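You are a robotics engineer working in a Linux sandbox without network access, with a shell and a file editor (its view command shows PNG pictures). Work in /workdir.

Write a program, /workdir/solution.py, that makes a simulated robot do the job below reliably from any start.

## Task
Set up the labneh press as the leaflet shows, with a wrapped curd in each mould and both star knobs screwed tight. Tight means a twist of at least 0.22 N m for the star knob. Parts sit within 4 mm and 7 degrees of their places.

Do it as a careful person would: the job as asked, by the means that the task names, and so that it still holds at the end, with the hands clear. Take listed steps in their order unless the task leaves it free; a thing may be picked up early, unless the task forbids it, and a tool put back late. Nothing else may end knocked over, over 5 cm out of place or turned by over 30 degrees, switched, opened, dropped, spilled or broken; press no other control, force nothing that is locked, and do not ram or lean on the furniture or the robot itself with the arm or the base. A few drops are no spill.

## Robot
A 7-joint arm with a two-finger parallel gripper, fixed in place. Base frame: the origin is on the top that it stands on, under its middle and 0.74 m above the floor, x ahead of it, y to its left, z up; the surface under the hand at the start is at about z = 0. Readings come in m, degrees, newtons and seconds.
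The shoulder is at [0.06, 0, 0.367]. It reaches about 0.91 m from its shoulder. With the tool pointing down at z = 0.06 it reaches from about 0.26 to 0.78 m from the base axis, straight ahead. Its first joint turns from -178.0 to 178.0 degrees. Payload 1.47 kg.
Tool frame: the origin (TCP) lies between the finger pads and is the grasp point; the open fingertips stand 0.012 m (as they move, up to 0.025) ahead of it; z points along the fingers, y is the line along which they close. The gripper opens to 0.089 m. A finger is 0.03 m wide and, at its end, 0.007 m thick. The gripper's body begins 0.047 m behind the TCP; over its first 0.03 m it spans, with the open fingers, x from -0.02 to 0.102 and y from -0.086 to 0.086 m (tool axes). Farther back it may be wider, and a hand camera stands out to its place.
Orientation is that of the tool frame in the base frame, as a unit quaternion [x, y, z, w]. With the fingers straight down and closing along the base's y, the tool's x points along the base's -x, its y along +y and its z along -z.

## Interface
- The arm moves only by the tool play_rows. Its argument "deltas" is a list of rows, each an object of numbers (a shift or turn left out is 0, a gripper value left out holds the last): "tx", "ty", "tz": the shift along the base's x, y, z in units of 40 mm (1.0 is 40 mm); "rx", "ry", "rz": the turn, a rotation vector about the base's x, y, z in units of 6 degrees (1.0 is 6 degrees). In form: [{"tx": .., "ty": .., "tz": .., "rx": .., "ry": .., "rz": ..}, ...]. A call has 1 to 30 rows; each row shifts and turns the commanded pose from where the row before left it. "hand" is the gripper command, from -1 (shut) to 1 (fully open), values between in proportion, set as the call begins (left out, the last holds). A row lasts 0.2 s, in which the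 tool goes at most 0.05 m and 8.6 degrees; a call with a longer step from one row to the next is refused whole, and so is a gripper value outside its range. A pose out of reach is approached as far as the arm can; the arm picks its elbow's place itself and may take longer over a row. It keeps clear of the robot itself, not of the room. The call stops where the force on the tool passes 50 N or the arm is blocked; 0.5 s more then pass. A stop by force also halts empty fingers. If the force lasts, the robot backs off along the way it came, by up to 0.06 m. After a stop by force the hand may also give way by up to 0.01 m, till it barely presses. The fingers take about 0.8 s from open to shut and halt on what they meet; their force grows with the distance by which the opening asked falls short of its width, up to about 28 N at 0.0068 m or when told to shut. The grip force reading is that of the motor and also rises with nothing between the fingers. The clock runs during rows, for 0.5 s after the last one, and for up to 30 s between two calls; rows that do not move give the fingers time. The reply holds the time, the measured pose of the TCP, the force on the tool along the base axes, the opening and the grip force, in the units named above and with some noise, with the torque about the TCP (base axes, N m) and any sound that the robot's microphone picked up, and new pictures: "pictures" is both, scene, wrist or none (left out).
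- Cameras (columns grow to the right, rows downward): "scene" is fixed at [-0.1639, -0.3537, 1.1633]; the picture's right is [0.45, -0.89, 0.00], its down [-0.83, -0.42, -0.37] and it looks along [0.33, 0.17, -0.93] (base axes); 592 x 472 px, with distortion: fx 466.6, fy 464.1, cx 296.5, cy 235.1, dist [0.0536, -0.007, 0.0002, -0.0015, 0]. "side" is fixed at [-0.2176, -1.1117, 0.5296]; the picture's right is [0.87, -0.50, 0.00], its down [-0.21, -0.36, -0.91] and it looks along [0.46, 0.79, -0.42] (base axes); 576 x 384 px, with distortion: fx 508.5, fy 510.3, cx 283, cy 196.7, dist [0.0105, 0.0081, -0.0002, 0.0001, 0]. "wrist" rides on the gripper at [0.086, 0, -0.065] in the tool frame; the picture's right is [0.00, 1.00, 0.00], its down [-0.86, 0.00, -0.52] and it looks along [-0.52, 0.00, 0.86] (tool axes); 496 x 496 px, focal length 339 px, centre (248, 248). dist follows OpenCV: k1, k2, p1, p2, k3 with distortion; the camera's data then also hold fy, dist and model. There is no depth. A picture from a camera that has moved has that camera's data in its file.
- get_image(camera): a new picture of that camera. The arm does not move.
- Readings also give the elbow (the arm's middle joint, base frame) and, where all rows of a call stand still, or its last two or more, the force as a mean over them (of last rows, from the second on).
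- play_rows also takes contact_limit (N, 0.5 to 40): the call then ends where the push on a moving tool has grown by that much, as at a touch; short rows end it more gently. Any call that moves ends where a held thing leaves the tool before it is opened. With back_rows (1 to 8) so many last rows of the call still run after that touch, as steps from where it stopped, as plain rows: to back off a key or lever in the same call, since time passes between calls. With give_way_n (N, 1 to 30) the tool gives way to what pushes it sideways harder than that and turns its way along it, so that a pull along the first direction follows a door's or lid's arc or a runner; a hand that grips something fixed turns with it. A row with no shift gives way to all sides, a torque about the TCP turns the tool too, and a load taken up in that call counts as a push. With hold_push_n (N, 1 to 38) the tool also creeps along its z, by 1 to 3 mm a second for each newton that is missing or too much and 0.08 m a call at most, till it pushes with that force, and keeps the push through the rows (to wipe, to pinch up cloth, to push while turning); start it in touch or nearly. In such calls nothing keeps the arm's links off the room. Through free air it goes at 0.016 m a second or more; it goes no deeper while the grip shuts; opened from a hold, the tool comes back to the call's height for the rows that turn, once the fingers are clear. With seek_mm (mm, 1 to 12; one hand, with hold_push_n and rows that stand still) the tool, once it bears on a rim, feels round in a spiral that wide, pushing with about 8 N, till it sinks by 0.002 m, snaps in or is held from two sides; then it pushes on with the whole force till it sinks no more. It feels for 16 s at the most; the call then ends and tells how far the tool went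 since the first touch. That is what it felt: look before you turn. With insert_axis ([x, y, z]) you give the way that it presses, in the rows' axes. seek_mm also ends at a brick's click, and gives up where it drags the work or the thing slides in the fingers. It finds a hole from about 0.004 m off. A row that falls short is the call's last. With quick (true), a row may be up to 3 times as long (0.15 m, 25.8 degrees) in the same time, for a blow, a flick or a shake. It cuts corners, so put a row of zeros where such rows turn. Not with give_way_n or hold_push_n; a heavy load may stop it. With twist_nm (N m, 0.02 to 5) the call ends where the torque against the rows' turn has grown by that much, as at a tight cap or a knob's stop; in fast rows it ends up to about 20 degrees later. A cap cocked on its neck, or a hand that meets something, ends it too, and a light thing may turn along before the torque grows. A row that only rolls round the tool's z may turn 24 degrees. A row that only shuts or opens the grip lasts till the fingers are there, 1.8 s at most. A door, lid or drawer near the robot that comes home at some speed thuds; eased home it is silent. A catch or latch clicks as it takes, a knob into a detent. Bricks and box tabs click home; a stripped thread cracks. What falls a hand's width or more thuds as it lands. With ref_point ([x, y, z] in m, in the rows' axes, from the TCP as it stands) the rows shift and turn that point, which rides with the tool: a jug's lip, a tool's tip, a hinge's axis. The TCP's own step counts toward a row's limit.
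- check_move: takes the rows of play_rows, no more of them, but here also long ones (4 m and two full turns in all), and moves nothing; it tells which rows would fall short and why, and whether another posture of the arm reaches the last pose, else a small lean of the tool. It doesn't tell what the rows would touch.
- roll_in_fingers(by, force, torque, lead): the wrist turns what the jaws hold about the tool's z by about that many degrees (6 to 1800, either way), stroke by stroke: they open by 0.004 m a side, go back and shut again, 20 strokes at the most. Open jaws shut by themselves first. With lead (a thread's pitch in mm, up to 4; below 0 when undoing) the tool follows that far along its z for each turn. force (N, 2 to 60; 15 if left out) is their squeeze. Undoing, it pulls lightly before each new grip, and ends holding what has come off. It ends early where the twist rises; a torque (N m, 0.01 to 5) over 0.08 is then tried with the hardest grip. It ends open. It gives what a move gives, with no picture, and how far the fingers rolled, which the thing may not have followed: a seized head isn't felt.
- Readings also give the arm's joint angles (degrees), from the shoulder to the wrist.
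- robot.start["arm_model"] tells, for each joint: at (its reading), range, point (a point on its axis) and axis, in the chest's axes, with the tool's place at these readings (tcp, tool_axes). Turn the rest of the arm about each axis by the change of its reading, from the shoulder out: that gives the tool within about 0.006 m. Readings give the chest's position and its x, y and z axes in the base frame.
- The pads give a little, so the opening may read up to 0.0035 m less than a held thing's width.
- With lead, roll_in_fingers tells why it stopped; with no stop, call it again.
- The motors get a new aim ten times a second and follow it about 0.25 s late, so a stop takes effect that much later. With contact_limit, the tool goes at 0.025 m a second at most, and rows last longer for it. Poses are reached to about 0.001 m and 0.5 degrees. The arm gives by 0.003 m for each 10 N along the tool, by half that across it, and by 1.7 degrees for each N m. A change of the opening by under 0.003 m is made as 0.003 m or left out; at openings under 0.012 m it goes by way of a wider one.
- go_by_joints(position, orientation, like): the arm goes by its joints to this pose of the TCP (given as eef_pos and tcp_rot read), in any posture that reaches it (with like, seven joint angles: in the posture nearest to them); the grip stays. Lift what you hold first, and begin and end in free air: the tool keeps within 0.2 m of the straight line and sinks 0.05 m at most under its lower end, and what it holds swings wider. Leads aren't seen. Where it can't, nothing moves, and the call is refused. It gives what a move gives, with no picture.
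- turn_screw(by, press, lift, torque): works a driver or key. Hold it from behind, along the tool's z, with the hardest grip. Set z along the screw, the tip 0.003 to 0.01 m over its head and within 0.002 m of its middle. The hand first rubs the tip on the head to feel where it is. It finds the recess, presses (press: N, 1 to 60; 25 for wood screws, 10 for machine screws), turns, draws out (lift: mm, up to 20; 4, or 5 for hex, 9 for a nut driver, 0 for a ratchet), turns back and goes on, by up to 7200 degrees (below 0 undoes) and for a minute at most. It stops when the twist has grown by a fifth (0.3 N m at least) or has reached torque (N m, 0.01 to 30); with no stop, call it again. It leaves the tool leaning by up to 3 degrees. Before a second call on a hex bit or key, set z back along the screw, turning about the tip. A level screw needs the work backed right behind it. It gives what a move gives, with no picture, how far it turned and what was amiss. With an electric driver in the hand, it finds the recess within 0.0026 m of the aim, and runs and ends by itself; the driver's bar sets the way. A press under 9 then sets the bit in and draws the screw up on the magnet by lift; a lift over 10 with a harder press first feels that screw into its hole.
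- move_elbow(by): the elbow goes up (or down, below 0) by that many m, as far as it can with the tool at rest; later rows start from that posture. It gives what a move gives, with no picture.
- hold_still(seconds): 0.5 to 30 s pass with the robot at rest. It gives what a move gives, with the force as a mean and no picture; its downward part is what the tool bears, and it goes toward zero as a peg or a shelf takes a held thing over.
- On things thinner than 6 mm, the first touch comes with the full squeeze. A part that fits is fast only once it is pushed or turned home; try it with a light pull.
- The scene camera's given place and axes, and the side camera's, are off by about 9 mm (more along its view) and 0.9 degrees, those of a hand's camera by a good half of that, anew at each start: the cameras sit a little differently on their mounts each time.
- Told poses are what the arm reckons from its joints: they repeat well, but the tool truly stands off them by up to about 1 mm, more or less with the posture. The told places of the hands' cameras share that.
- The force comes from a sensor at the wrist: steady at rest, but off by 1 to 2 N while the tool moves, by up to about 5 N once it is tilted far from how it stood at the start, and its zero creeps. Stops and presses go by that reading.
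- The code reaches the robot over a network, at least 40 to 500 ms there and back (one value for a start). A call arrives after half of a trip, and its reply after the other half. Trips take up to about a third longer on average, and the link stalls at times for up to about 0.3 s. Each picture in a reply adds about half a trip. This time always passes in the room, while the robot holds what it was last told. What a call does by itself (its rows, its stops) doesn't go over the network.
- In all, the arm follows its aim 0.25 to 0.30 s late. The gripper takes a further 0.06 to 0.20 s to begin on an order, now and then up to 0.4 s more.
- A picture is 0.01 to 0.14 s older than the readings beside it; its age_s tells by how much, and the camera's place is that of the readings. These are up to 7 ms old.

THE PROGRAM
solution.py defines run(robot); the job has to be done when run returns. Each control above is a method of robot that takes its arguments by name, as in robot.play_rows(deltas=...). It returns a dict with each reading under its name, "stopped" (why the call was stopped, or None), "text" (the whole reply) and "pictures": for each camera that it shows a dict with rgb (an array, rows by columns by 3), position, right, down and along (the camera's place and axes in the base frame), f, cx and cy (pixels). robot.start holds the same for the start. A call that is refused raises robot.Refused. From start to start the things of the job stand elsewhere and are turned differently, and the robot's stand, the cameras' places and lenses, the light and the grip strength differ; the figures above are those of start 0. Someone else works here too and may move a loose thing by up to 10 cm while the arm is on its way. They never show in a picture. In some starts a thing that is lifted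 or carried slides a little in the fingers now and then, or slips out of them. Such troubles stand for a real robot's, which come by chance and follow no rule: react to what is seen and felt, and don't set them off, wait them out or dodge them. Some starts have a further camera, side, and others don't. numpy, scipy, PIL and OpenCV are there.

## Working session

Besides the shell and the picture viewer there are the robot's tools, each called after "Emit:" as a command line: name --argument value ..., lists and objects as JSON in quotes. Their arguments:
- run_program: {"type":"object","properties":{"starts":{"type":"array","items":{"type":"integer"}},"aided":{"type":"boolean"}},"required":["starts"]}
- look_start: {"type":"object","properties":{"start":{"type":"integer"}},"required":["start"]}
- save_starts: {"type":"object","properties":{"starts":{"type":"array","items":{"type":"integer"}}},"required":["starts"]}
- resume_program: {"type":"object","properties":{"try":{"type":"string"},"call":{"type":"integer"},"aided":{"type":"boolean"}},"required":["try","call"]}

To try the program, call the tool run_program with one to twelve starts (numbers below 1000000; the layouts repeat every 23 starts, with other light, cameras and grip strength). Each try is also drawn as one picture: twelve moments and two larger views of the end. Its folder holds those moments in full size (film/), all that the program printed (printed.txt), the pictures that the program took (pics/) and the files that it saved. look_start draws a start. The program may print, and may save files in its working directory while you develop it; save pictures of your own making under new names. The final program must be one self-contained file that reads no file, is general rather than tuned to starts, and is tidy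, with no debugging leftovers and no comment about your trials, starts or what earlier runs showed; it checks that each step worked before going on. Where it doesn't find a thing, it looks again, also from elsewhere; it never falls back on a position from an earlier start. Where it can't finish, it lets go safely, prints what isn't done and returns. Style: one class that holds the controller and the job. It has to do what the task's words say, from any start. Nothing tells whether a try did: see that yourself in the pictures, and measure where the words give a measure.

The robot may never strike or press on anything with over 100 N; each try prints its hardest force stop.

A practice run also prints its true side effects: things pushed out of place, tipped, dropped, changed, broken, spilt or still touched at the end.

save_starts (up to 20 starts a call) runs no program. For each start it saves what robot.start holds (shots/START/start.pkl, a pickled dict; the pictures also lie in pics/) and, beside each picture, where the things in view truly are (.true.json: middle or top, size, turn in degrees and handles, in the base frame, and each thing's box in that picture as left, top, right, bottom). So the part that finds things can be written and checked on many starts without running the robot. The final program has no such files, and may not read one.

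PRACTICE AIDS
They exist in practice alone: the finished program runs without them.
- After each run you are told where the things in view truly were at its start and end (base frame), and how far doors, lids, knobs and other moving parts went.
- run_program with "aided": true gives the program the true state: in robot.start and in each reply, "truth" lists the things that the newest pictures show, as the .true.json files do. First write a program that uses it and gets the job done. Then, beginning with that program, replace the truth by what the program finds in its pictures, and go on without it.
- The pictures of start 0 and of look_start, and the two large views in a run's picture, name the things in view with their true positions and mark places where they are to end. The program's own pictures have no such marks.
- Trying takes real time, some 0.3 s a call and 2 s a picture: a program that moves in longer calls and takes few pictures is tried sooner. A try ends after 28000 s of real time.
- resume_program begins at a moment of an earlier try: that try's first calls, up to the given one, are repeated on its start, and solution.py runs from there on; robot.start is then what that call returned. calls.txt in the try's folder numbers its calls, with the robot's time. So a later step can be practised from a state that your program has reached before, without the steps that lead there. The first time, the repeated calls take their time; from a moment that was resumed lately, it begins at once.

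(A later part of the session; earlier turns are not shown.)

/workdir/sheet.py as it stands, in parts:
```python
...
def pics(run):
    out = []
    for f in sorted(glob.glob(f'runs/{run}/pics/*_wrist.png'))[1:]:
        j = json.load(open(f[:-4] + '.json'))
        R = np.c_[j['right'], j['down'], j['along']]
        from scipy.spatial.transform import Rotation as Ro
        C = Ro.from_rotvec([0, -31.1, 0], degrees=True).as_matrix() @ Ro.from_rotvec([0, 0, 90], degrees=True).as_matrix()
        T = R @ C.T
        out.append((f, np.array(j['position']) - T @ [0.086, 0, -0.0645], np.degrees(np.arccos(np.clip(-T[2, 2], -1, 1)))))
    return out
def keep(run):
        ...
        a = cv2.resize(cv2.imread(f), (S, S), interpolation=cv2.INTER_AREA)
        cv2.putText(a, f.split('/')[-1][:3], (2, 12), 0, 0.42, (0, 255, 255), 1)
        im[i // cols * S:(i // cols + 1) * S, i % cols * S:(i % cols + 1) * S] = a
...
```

Emit:
run_program --starts '[240,251,235,250,231,232,242,246,247,248,238,263]'

```text
start 240: the program ran to its end; ended at 1310 s after 576 calls; force stops 0; side effects: none; picture: runs/039_start240/film.png
truly, at the start (base frame, m): press base middle [0.115, -0.225, 0.072], turned 13.0 degrees; whey tray middle [0.24, -0.013, 0.01], turned -128.0 degrees; press bar middle [0.187, 0.225, 0.009], turned -177.0 degrees; cheese mould middle [0.163, 0.347, 0.028], turned 135.0 degrees; wrapped curd middle [0.491, -0.462, 0.02], turned 168.0 degrees; wooden plunger middle [0.345, 0.132, 0.017], turned -56.0 degrees; thrust collar middle [0.326, -0.427, 0.005], turned -162.0 degrees; cheese mould middle [0.378, 0.453, 0.028], turned 41.0 degrees; wrapped curd middle [0.463, -0.109, 0.02], turned -168.0 degrees; wooden plunger middle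 [0.4, 0.317, 0.017], turned 62.0 degrees; thrust collar middle [0.358, -0.181, 0.005], turned 92.0 degrees; star knob middle [0.142, -0.38, 0.011], turned 83.0 degrees; star knob middle [0.259, -0.468, 0.011], turned -101.0 degrees; press leaflet middle [0.557, 0.35, 0.133], turned -88.0 degrees
truly, at the end (base frame, m): press base middle [0.115, -0.223, 0.072], turned 13.0 degrees; whey tray middle [0.115, -0.224, 0.034], turned -166.0 degrees; press bar middle [0.115, -0.223, 0.115], turned -167.0 degrees; cheese mould middle [0.078, -0.233, 0.056], turned -61.0 degrees; wrapped curd middle [0.078, -0.232, 0.052], turned 108.0 degrees; wooden plunger middle [0.152, -0.214, 0.089], turned -147.0 degrees; thrust collar middle [0.212, -0.2, 0.129], turned -119.0 degrees; cheese mould middle [0.152, -0.214, 0.056], turned -49.0 degrees; wrapped curd middle [0.153, -0.213, 0.052], turned 162.0 degrees; wooden plunger middle [0.078, -0.233, 0.089], turned -88.0 degrees; thrust collar middle [0.017, -0.246, 0.13], turned 15.0 degrees; star knob middle [0.017, -0.246, 0.146], turned 44.0 degrees; star knob middle [0.212, -0.2, 0.145], turned -3.0 degrees; slate board middle [0.35, -0.315, 0.004], turned -90.0 degrees

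start 251: the program ran to its end; ended at 1503 s after 656 calls; force stops 0; side effects: none; picture: runs/039_start251/film.png
truly, at the start (base frame, m): press base middle [0.075, -0.336, 0.072], turned -3.0 degrees; whey tray middle [0.381, -0.329, 0.01], turned 0.0 degrees; press bar middle [0.305, 0.076, 0.009], turned -86.0 degrees; cheese mould middle [0.305, 0.278, 0.028], turned -53.0 degrees; wrapped curd middle [0.229, -0.166, 0.02], turned -170.0 degrees; wooden plunger middle [0.335, -0.098, 0.017], turned -25.0 degrees; thrust collar middle [0.457, -0.601, 0.005], turned 132.0 degrees; cheese mould middle [0.167, 0.009, 0.028], turned -81.0 degrees; wrapped curd middle [0.335, -0.733, 0.02], turned 13.0 degrees; wooden plunger middle [0.406, 0.164, 0.017], turned 93.0 degrees; thrust collar middle [0.247, -0.455, 0.005], turned 95.0 degrees; star knob middle [0.411, -0.737, 0.011], turned 97.0 degrees; star knob middle [0.091, -0.532, 0.011], turned 122.0 degrees; slate board middle [0.35, -0.515, 0.004], turned -90.0 degrees
truly, at the end (base frame, m): press base middle [0.075, -0.336, 0.072], turned -4.0 degrees; whey tray middle [0.075, -0.336, 0.034], turned -3.0 degrees; press bar middle [0.075, -0.336, 0.115], turned 176.0 degrees; cheese mould middle [0.037, -0.335, 0.056], turned -147.0 degrees; wrapped curd middle [0.038, -0.335, 0.052], turned 143.0 degrees; wooden plunger middle [0.113, -0.339, 0.089], turned -88.0 degrees; thrust collar middle [0.175, -0.342, 0.129], turned 113.0 degrees; cheese mould middle [0.113, -0.338, 0.056], turned -130.0 degrees; wrapped curd middle [0.114, -0.338, 0.052], turned 24.0 degrees; wooden plunger middle [0.038, -0.335, 0.089], turned -45.0 degrees; thrust collar middle [-0.025,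 -0.329, 0.13], turned 48.0 degrees; star knob middle [0.175, -0.342, 0.145], turned 132.0 degrees; star knob middle [-0.025, -0.33, 0.146], turned 113.0 degrees; slate board middle [0.35, -0.515, 0.004], turned -90.0 degrees

start 235: the program ran to its end; ended at 1311 s after 571 calls; force stops 0; side effects: none; picture: runs/039_start235/film.png
truly, at the start (base frame, m): press base middle [0.066, -0.285, 0.072], turned 172.0 degrees; whey tray middle [0.336, -0.103, 0.01], turned 156.0 degrees; press bar middle [0.253, 0.12, 0.009], turned -92.0 degrees; cheese mould middle [0.183, 0.339, 0.028], turned -79.0 degrees; wrapped curd middle [0.154, -0.62, 0.02], turned -92.0 degrees; wooden plunger middle [0.467, -0.34, 0.017], turned 43.0 degrees; thrust collar middle [0.248, -0.616, 0.005], turned -88.0 degrees; cheese mould middle [0.179, 0.055, 0.028], turned 113.0 degrees; wrapped curd middle [0.423, -0.478, 0.02], turned 131.0 degrees; wooden plunger middle [0.35, 0.153, 0.017], turned 0.0 degrees; thrust collar middle [0.135, -0.427, 0.005], turned 34.0 degrees; star knob middle [0.293, -0.316, 0.011], turned -131.0 degrees; star knob middle [0.038, -0.521, 0.011], turned 136.0 degrees; slate board middle [0.3, -0.465, 0.004], turned -90.0 degrees
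truly, at the end (base frame, m): press base middle [0.066, -0.284, 0.072], turned 172.0 degrees; whey tray middle [0.066, -0.285, 0.034], turned 172.0 degrees; press bar middle [0.065, -0.285, 0.115], turned 172.0 degrees; cheese mould middle [0.103, -0.291, 0.056], turned 153.0 degrees; wrapped curd middle [0.031, -0.281, 0.052], turned -112.0 degrees; wooden plunger middle [0.103, -0.291, 0.089], turned 5.0 degrees; thrust collar middle [0.164, -0.298, 0.13], turned -90.0 degrees; cheese mould middle [0.029, -0.28, 0.056], turned 76.0 degrees; wrapped curd middle [0.102, -0.292, 0.052], turned 125.0 degrees; wooden plunger middle [0.029, -0.281, 0.089], turned -128.0 degrees; thrust collar middle [-0.033, -0.271, 0.129], turned -5.0 degrees; star knob middle [-0.033, -0.271, 0.145], turned -147.0 degrees; star knob middle [0.165, -0.298, 0.146], turned 178.0 degrees

start 250: the program ran to its end; ended at 1489 s after 675 calls; force stops 0; side effects: none; picture: runs/039_start250/film.png
truly, at the start (base frame, m): press base middle [0.143, -0.31, 0.072], turned 89.0 degrees; whey tray middle [0.185, -0.073, 0.01], turned -101.0 degrees; press bar middle [0.33, 0.06, 0.009], turned -88.0 degrees; cheese mould middle [0.393, 0.228, 0.028], turned 178.0 degrees; wrapped curd middle [0.24, -0.645, 0.02], turned -107.0 degrees; wooden plunger middle [0.17, 0.289, 0.017], turned 14.0 degrees; thrust collar middle [0.16, -0.654, 0.005], turned -137.0 degrees; cheese mould middle [0.418, -0.147, 0.028], turned -14.0 degrees; wrapped curd middle [0.291, -0.229, 0.02], turned -90.0 degrees; wooden plunger middle [0.241, 0.105, 0.017], turned -172.0 degrees; thrust collar middle [0.377, -0.332, 0.005], turned 44.0 degrees; star knob middle [0.373,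 -0.707, 0.011], turned 87.0 degrees; star knob middle [0.244, -0.497, 0.011], turned -159.0 degrees
truly, at the end (base frame, m): press base middle [0.145, -0.31, 0.072], turned 88.0 degrees; whey tray middle [0.145, -0.311, 0.034], turned -92.0 degrees; press bar middle [0.144, -0.31, 0.115], turned 88.0 degrees; cheese mould middle [0.145, -0.349, 0.056], turned 101.0 degrees; wrapped curd middle [0.149, -0.274, 0.052], turned -111.0 degrees; wooden plunger middle [0.144, -0.349, 0.089], turned -152.0 degrees; thrust collar middle [0.142, -0.41, 0.13], turned -140.0 degrees; cheese mould middle [0.147, -0.274, 0.056], turned -64.0 degrees; wrapped curd middle [0.147, -0.348, 0.052], turned -123.0 degrees; wooden plunger middle [0.147, -0.274, 0.089], turned 81.0 degrees; thrust collar middle [0.147, -0.211, 0.129], turned 12.0 degrees; star knob middle [0.148, -0.21, 0.145], turned 112.0 degrees; star knob middle [0.142, -0.41, 0.146], turned -106.0 degrees; slate board middle [0.35, -0.465, 0.004], turned -90.0 degrees

start 231: the program ran to its end; ended at 1998 s after 866 calls; force stops 0; side effects: none; picture: runs/039_start231/film.png
truly, at the start (base frame, m): press base middle [0.187, -0.199, 0.072], turned -96.0 degrees; whey tray middle [0.214, 0.09, 0.01], turned -93.0 degrees; press bar middle [0.302, 0.269, 0.009], turned -91.0 degrees; cheese mould middle [0.201, 0.423, 0.028], turned -165.0 degrees; wrapped curd middle [0.336, -0.022, 0.02], turned -67.0 degrees; wooden plunger middle [0.309, 0.079, 0.017], turned -163.0 degrees; thrust collar middle [0.3, -0.178, 0.005], turned 166.0 degrees; cheese mould middle [0.401, 0.145, 0.028], turned -26.0 degrees; wrapped curd middle [0.333, -0.44, 0.026], turned -129.0 degrees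; wooden plunger middle [0.454, -0.004, 0.017], turned -169.0 degrees; thrust collar middle [0.389, -0.132, 0.005], turned -56.0 degrees; star knob middle [0.22, -0.552, 0.011], turned 32.0 degrees; star knob middle [0.091, -0.461, 0.011], turned -10.0 degrees; slate board middle [0.36, -0.354, 0.004], turned -84.0 degrees
truly, at the end (base frame, m): press base middle [0.187, -0.199, 0.072], turned -96.0 degrees; whey tray middle [0.187, -0.2, 0.034], turned 83.0 degrees; press bar middle [0.187, -0.2, 0.115], turned 83.0 degrees; cheese mould middle [0.192, -0.163, 0.056], turned 69.0 degrees; wrapped curd middle [0.193, -0.162, 0.052], turned -116.0 degrees; wooden plunger middle [0.184, -0.239, 0.089], turned 123.0 degrees; thrust collar middle [0.176, -0.299, 0.129], turned 129.0 degrees; cheese mould middle [0.183, -0.238, 0.056], turned -123.0 degrees; wrapped curd middle [0.183, -0.239, 0.052], turned -153.0 degrees; wooden plunger middle [0.191, -0.164, 0.089], turned 140.0 degrees; thrust collar middle [0.199, -0.1, 0.129], turned -80.0 degrees; star knob middle [0.198, -0.1, 0.145], turned -110.0 degrees; star knob middle [0.176, -0.299, 0.145], turned -169.0 degrees; slate board middle [0.36, -0.354, 0.004], turned -84.0 degrees

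start 232: the program ran to its end; ended at 1778 s after 721 calls; force stops 0; side effects: none; picture: runs/039_start232/film.png
truly, at the start (base frame, m): press base middle [0.126, -0.252, 0.072], turned -43.0 degrees; whey tray middle [0.444, -0.229, 0.01], turned 172.0 degrees; press bar middle [0.35, 0.325, 0.009], turned 64.0 degrees; cheese mould middle [0.157, 0.265, 0.028], turned -116.0 degrees; wrapped curd middle [0.289, -0.533, 0.02], turned -95.0 degrees; wooden plunger middle [0.317, -0.013, 0.017], turned 165.0 degrees; thrust collar middle [0.182, -0.456, 0.005], turned -60.0 degrees; cheese mould middle [0.411, -0.081, 0.028], turned -36.0 degrees; wrapped curd middle [0.433, -0.514, 0.02], turned -179.0 degrees; wooden plunger middle [0.401, 0.102, 0.017], turned -55.0 degrees; thrust collar middle [0.425, -0.401, 0.005], turned -83.0 degrees; star knob middle [0.435, -0.62, 0.011], turned -114.0 degrees; star knob middle [0.256, -0.455, 0.011], turned -152.0 degrees; slate board middle [0.35, -0.415, 0.004], turned -90.0 degrees
truly, at the end (base frame, m): press base middle [0.126, -0.252, 0.072], turned -43.0 degrees; whey tray middle [0.126, -0.252, 0.034], turned 137.0 degrees; press bar middle [0.127, -0.252, 0.115], turned -44.0 degrees; cheese mould middle [0.154, -0.278, 0.056], turned 81.0 degrees; wrapped curd middle [0.156, -0.277, 0.052], turned -107.0 degrees; wooden plunger middle [0.098, -0.226, 0.089], turned 92.0 degrees; thrust collar middle [0.199, -0.321, 0.129], turned -60.0 degrees; cheese mould middle [0.098, -0.226, 0.056], turned -87.0 degrees; wrapped curd middle [0.098, -0.225, 0.052], turned 152.0 degrees; wooden plunger middle [0.154, -0.278, 0.089], turned 171.0 degrees; thrust collar middle [0.054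, -0.183, 0.129], turned -156.0 degrees; star knob middle [0.053, -0.183, 0.145], turned 117.0 degrees; star knob middle [0.199, -0.32, 0.145], turned -87.0 degrees; slate board middle [0.35, -0.415, 0.004], turned -90.0 degrees

start 242: the program ran to its end; ended at 1333 s after 619 calls; force stops 0; side effects: none; picture: runs/039_start242/film.png
truly, at the start (base frame, m): press base middle [0.088, -0.424, 0.072], turned 114.0 degrees; whey tray middle [0.324, -0.296, 0.01], turned 160.0 degrees; press bar middle [0.203, -0.017, 0.009], turned -82.0 degrees; cheese mould middle [0.339, 0.346, 0.028], turned -126.0 degrees; wrapped curd middle [0.246, -0.436, 0.028], turned 16.0 degrees; wooden plunger middle [0.423, -0.065, 0.017], turned 94.0 degrees; thrust collar middle [0.308, -0.663, 0.005], turned -169.0 degrees; cheese mould middle [0.219, 0.166, 0.028], turned 85.0 degrees; wrapped curd middle [0.359, -0.547, 0.024], turned -85.0 degrees; wooden plunger middle [0.388, 0.127, 0.017], turned 153.0 degrees; thrust collar middle [0.508, -0.569, 0.005], turned 66.0 degrees; star knob middle [0.251, -0.682, 0.011], turned 180.0 degrees; star knob middle [0.415, -0.43, 0.011], turned -138.0 degrees
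truly, at the end (base frame, m): press base middle [0.088, -0.423, 0.072], turned 114.0 degrees; whey tray middle [0.088, -0.424, 0.034], turned 114.0 degrees; press bar middle [0.088, -0.424, 0.115], turned 114.0 degrees; cheese mould middle [0.103, -0.459, 0.056], turned 78.0 degrees; wrapped curd middle [0.076, -0.389, 0.052], turned -3.0 degrees; wooden plunger middle [0.073, -0.39, 0.089], turned 28.0 degrees; thrust collar middle [0.047, -0.333, 0.129], turned 96.0 degrees; cheese mould middle [0.074, -0.389, 0.056], turned -25.0 degrees; wrapped curd middle [0.103, -0.459, 0.052], turned -105.0 degrees; wooden plunger middle [0.103, -0.459, 0.089], turned 42.0 degrees; thrust collar middle [0.128, -0.515, 0.13], turned 29.0 degrees; star knob middle [0.047, -0.332, 0.145], turned -127.0 degrees; star knob middle [0.128, -0.515, 0.146], turned -154.0 degrees; slate board middle [0.287, -0.501, 0.004], turned -79.0 degrees

start 246: the program ran to its end; ended at 2738 s after 1214 calls; force stops 0; side effects: none; picture: runs/039_start246/film.png
truly, at the start (base frame, m): press base middle [0.107, -0.191, 0.072], turned 2.0 degrees; whey tray middle [0.263, -0.009, 0.01], turned 179.0 degrees; press bar middle [0.309, 0.263, 0.009], turned -90.0 degrees; cheese mould middle [0.22, 0.506, 0.028], turned 167.0 degrees; wrapped curd middle [0.358, -0.469, 0.02], turned 44.0 degrees; wooden plunger middle [0.477, -0.083, 0.017], turned 51.0 degrees; thrust collar middle [0.382, -0.169, 0.005], turned 56.0 degrees; cheese mould middle [0.093, 0.262, 0.028], turned -95.0 degrees; wrapped curd middle [0.239, -0.307, 0.02], turned -16.0 degrees; wooden plunger middle [0.389, 0.134, 0.017], turned 142.0 degrees; thrust collar middle [0.241, -0.41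, 0.005], turned -19.0 degrees; star knob middle [0.454, -0.194, 0.011], turned 37.0 degrees; star knob middle [0.499, -0.324, 0.011], turned -95.0 degrees; press leaflet middle [0.569, 0.364, 0.133], turned -92.0 degrees; slate board middle [0.35, -0.315, 0.004], turned -90.0 degrees
truly, at the end (base frame, m): press base middle [0.107, -0.191, 0.072], turned 2.0 degrees; whey tray middle [0.106, -0.191, 0.034], turned -179.0 degrees; press bar middle [0.107, -0.191, 0.116], turned -178.0 degrees; cheese mould middle [0.145, -0.191, 0.056], turned 58.0 degrees; wrapped curd middle [0.147, -0.19, 0.052], turned 41.0 degrees; wooden plunger middle [0.146, -0.191, 0.089], turned 6.0 degrees; thrust collar middle [0.007, -0.194, 0.13], turned -17.0 degrees; cheese mould middle [0.068, -0.193, 0.056], turned 40.0 degrees; wrapped curd middle [0.067, -0.193, 0.052], turned -46.0 degrees; wooden plunger middle [0.069, -0.194, 0.089], turned 24.0 degrees; thrust collar middle [0.206, -0.188, 0.129], turned -22.0 degrees; star knob middle [0.007, -0.194, 0.146], turned 103.0 degrees; star knob middle [0.207, -0.188, 0.145], turned 178.0 degrees; slate board middle [0.35, -0.315, 0.004], turned -90.0 degrees

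start 247: the program ran to its end; ended at 1748 s after 804 calls; force stops 0; side effects: none; picture: runs/039_start247/film.png
truly, at the start (base frame, m): press base middle [0.123, -0.283, 0.072], turned 97.0 degrees; whey tray middle [0.203, 0.108, 0.01], turned -82.0 degrees; press bar middle [0.323, 0.183, 0.009], turned -87.0 degrees; cheese mould middle [0.137, 0.257, 0.028], turned -75.0 degrees; wrapped curd middle [0.454, -0.478, 0.02], turned -178.0 degrees; wooden plunger middle [0.37, 0.006, 0.017], turned -82.0 degrees; thrust collar middle [0.237, -0.502, 0.005], turned 72.0 degrees; cheese mould middle [0.456, -0.079, 0.028], turned 91.0 degrees; wrapped curd middle [0.407, -0.216, 0.02], turned 81.0 degrees; wooden plunger middle [0.394, 0.203, 0.017], turned -104.0 degrees; thrust collar middle [0.272, -0.234, 0.005], turned 123.0 degrees; star knob middle [0.28, -0.6, 0.011], turned -133.0 degrees; star knob middle [0.161, -0.574, 0.011], turned -164.0 degrees; press leaflet middle [0.579, 0.212, 0.133], turned -90.0 degrees
truly, at the end (base frame, m): press base middle [0.122, -0.282, 0.072], turned 97.0 degrees; whey tray middle [0.123, -0.282, 0.034], turned 97.0 degrees; press bar middle [0.122, -0.283, 0.115], turned 97.0 degrees; cheese mould middle [0.128, -0.321, 0.056], turned -147.0 degrees; wrapped curd middle [0.118, -0.246, 0.052], turned 144.0 degrees; wooden plunger middle [0.118, -0.245, 0.089], turned -165.0 degrees; thrust collar middle [0.111, -0.183, 0.129], turned 64.0 degrees; cheese mould middle [0.118, -0.245, 0.056], turned 36.0 degrees; wrapped curd middle [0.129, -0.32, 0.052], turned 26.0 degrees; wooden plunger middle [0.128, -0.322, 0.089], turned 143.0 degrees; thrust collar middle [0.133, -0.381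, 0.13], turned 87.0 degrees; star knob middle [0.111, -0.182, 0.145], turned -121.0 degrees; star knob middle [0.134, -0.381, 0.146], turned -127.0 degrees; slate board middle [0.35, -0.415, 0.004], turned -90.0 degrees

start 248: the program ran to its end; ended at 1604 s after 628 calls; force stops 0; side effects: none; picture: runs/039_start248/film.png
truly, at the start (base frame, m): press base middle [0.102, -0.393, 0.072], turned 73.0 degrees; whey tray middle [0.315, -0.162, 0.01], turned 117.0 degrees; press bar middle [0.299, 0.088, 0.009], turned -93.0 degrees; cheese mould middle [0.382, 0.137, 0.028], turned -130.0 degrees; wrapped curd middle [0.247, -0.491, 0.02], turned 166.0 degrees; wooden plunger middle [0.486, -0.145, 0.017], turned -81.0 degrees; thrust collar middle [0.268, -0.419, 0.005], turned -131.0 degrees; cheese mould middle [0.223, 0.147, 0.028], turned -97.0 degrees; wrapped curd middle [0.256, -0.318, 0.02], turned -68.0 degrees; wooden plunger middle [0.156, 0.249, 0.017], turned -91.0 degrees; thrust collar middle [0.234, -0.755, 0.005], turned 27.0 degrees; star knob middle [0.221, -0.618, 0.011], turned -170.0 degrees; star knob middle [0.392, -0.708, 0.011], turned 29.0 degrees; press leaflet middle [0.55, 0.146, 0.133], turned -87.0 degrees
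truly, at the end (base frame, m): press base middle [0.102, -0.393, 0.072], turned 73.0 degrees; whey tray middle [0.103, -0.393, 0.034], turned 73.0 degrees; press bar middle [0.102, -0.393, 0.115], turned 73.0 degrees; cheese mould middle [0.091, -0.429, 0.056], turned 126.0 degrees; wrapped curd middle [0.089, -0.428, 0.052], turned 147.0 degrees; wooden plunger middle [0.091, -0.428, 0.089], turned 172.0 degrees; thrust collar middle [0.132, -0.298, 0.129], turned -149.0 degrees; cheese mould middle [0.114, -0.358, 0.056], turned 141.0 degrees; wrapped curd middle [0.116, -0.358, 0.052], turned -86.0 degrees; wooden plunger middle [0.114, -0.358, 0.089], turned 133.0 degrees; thrust collar middle [0.072, -0.488, 0.13], turned 11.0 degrees; star knob middle [0.072, -0.489, 0.146], turned -168.0 degrees; star knob middle [0.132, -0.298, 0.145], turned 80.0 degrees; slate board middle [0.35, -0.515, 0.004], turned -90.0 degrees

start 238: the program ran to its end; ended at 1448 s after 579 calls; force stops 0; side effects: none; picture: runs/039_start238/film.png
truly, at the start (base frame, m): press base middle [0.171, -0.251, 0.072], turned 2.0 degrees; whey tray middle [0.398, -0.093, 0.01], turned -89.0 degrees; press bar middle [0.313, 0.108, 0.009], turned -88.0 degrees; cheese mould middle [0.224, 0.374, 0.028], turned 134.0 degrees; wrapped curd middle [0.329, -0.578, 0.02], turned -27.0 degrees; wooden plunger middle [0.26, -0.116, 0.017], turned 68.0 degrees; thrust collar middle [0.105, -0.55, 0.005], turned 146.0 degrees; cheese mould middle [0.171, 0.245, 0.028], turned -125.0 degrees; wrapped curd middle [0.35, -0.24, 0.02], turned -8.0 degrees; wooden plunger middle [0.209, 0.082, 0.017], turned -72.0 degrees; thrust collar middle [0.464, -0.449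, 0.005], turned -71.0 degrees; star knob middle [0.179, -0.456, 0.011], turned 111.0 degrees; star knob middle [0.266, -0.395, 0.011], turned -11.0 degrees; slate board middle [0.35, -0.415, 0.004], turned -90.0 degrees
truly, at the end (base frame, m): press base middle [0.17, -0.248, 0.072], turned 2.0 degrees; whey tray middle [0.171, -0.249, 0.034], turned 2.0 degrees; press bar middle [0.17, -0.248, 0.116], turned -178.0 degrees; cheese mould middle [0.133, -0.249, 0.056], turned 46.0 degrees; wrapped curd middle [0.135, -0.248, 0.052], turned -21.0 degrees; wooden plunger middle [0.134, -0.25, 0.089], turned 26.0 degrees; thrust collar middle [0.27, -0.244, 0.129], turned -167.0 degrees; cheese mould middle [0.209, -0.248, 0.056], turned 163.0 degrees; wrapped curd middle [0.209, -0.249, 0.052], turned -36.0 degrees; wooden plunger middle [0.209, -0.249, 0.089], turned 112.0 degrees; thrust collar middle [0.07, -0.251, 0.13], turned -113.0 degrees; star knob middle [0.27, -0.244, 0.145], turned -176.0 degrees; star knob middle [0.07, -0.252, 0.146], turned 55.0 degrees; slate board middle [0.35, -0.415, 0.004], turned -90.0 degrees

start 263: the program ran to its end; ended at 1425 s after 663 calls; force stops 0; side effects: none; picture: runs/039_start263/film.png
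truly, at the start (base frame, m): press base middle [0.115, -0.225, 0.072], turned 13.0 degrees; whey tray middle [0.24, -0.013, 0.01], turned -128.0 degrees; press bar middle [0.187, 0.225, 0.009], turned -177.0 degrees; cheese mould middle [0.163, 0.347, 0.028], turned 135.0 degrees; wrapped curd middle [0.491, -0.462, 0.02], turned 168.0 degrees; wooden plunger middle [0.345, 0.132, 0.017], turned -56.0 degrees; thrust collar middle [0.326, -0.427, 0.005], turned -162.0 degrees; cheese mould middle [0.378, 0.453, 0.028], turned 41.0 degrees; wrapped curd middle [0.463, -0.109, 0.02], turned -168.0 degrees; wooden plunger middle [0.4, 0.317, 0.017], turned 62.0 degrees; thrust collar middle [0.358, -0.181, 0.005], turned 92.0 degrees; star knob middle [0.142, -0.38, 0.011], turned 83.0 degrees; star knob middle [0.259, -0.468, 0.011], turned -101.0 degrees; slate board middle [0.35, -0.315, 0.004], turned -90.0 degrees
truly, at the end (base frame, m): press base middle [0.115, -0.224, 0.072], turned 14.0 degrees; whey tray middle [0.115, -0.224, 0.034], turned -166.0 degrees; press bar middle [0.114, -0.223, 0.116], turned 14.0 degrees; cheese mould middle [0.152, -0.216, 0.056], turned 28.0 degrees; wrapped curd middle [0.078, -0.232, 0.052], turned 108.0 degrees; wooden plunger middle [0.152, -0.216, 0.089], turned -147.0 degrees; thrust collar middle [0.212, -0.199, 0.129], turned -120.0 degrees; cheese mould middle [0.079, -0.233, 0.056], turned -136.0 degrees; wrapped curd middle [0.15, -0.217, 0.052], turned 162.0 degrees; wooden plunger middle [0.079, -0.233, 0.089], turned -89.0 degrees; thrust collar middle [0.018, -0.247, 0.13], turned 15.0 degrees; star knob middle [0.018, -0.247, 0.146], turned -127.0 degrees; star knob middle [0.212, -0.2, 0.145], turned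 -71.0 degrees; slate board middle [0.35, -0.315, 0.004], turned -90.0 degrees
```

```bash
cd /workdir; wc -c runs/039_*/printed.txt | tail -13; sed -i "s/for f in sorted(glob.glob(f'runs\/{run}\/pics\/\*_wrist.png'))\[1:\]/for f in sorted(glob.glob(f'runs\/{run}\/pics\/*_wrist.png'), key=lambda f: int(f.split('\/')[-1].split('_')[0]))[1:]/; s/f.split('\/')\[-1\]\[:3\]/f.split('\/')[-1].split('_')[0]/" sheet.py; cat > seq.py <<'EOF'
import glob, sys
from sheet import *
for r in sorted(glob.glob(f'runs/{sys.argv[1]}_*')):
    run=r.split('/')[1]; k=keep(run)
    print(run[4:],len(k),''.join(('L' if p[2]<0.055 else 'h' if p[2]<0.125 and t<40 else 'P' if t<3 else 'v') for f,p,t in k))
EOF
python3 seq.py 039; for r in runs/039_*; do python3 sheet.py ${r#runs/}; done
```

```text
0 runs/039_start231/printed.txt
0 runs/039_start232/printed.txt
0 runs/039_start235/printed.txt
0 runs/039_start238/printed.txt
0 runs/039_start240/printed.txt
0 runs/039_start242/printed.txt
0 runs/039_start246/printed.txt
0 runs/039_start247/printed.txt
0 runs/039_start248/printed.txt
0 runs/039_start250/printed.txt
0 runs/039_start251/printed.txt
0 runs/039_start263/printed.txt
0 total
start231 97 hLPPvPPvhLhhPPvhLhPhLhPhLPPvPPhLhhLPPPPvvPPvPPhLPPhLPPhLPPhLPPhLPPhLPPhLPPvvPPvPPhLPPPhLPPPPPPPPP
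start232 70 hLhhPPvhLhPhLhPhvPPvPPhLPPhLPPhLPPhLPPhLPPhLPPhLPPhLPPPhLhhLPPPPPPPPPP
start235 61 hLhhPPvhLhPhLhhLhPhLPPPhLPPhLPPhLPPhLPvhLPPhLPPhLPPPhLPPPPPPP
start238 61 hLhhPPvhLhPhLhPhLPPhLPPhLhhLPPhLPPhLPPhLPPhLPPhLPPPhLPPPPPPPP
start240 58 hLhhPPvhLhPhLhPhLPPhLPPhLPPhLPPhLPPhLPPhLPPhLPPPhLPPPPPPPP
start242 73 hLhhvPPhLhPhLhPvPPhLhhLPPvPPhhPPhLPPhLPPhLhhLPPhLhhLPPhLPPhLPPPhLPPPPPPPP
start246 119 hLhhPPvhLhhhLvPPvPPhLhhPhLPPhLPPhLPPhLPPhLPPPPvvPvvvPPhLPvvhLvPPvPPhLPPhLPPhLPPvPPvPPvhLhvPPhLhvPPhLvhLPPPvPPhLPPPPPPPP
start247 74 hLhhPPvhPPvPPvhLhPhLhPhLPPhLPPhLPPhLPPhLPPvPPvPvhLPPhLPPhLPPhLPPPhLPPPPPPP
start248 72 hLvPPvPPhLhhvPPhLhPhLhPhLPPhLPPhLPPhLPPhLPPhLhhLPPhLPPhLPPPhLhhLPPPPPPPP
start250 67 hLhhPPvhLhPhvPPvPPhLhPhLPPhLPPhLPPhLPPhLPPhLPPhLPPhLPPPhLhhLPPPPPPP
start251 78 hLhhvPPhLhPhhhhLhPhLLPPhLhhLPPhLPPhLPPhPPvPPvhLPPhLPPhLhhLPPhLPPPhLhhLPPPPPPPP
start263 80 hLhhvPvvPPhLhhPPvhLhPhLhPhLhhvPPvPPhLLPPhLLPPhLPPhLPPhLPPhLPPhLPPhLPPPhLPPPPPPPP
```

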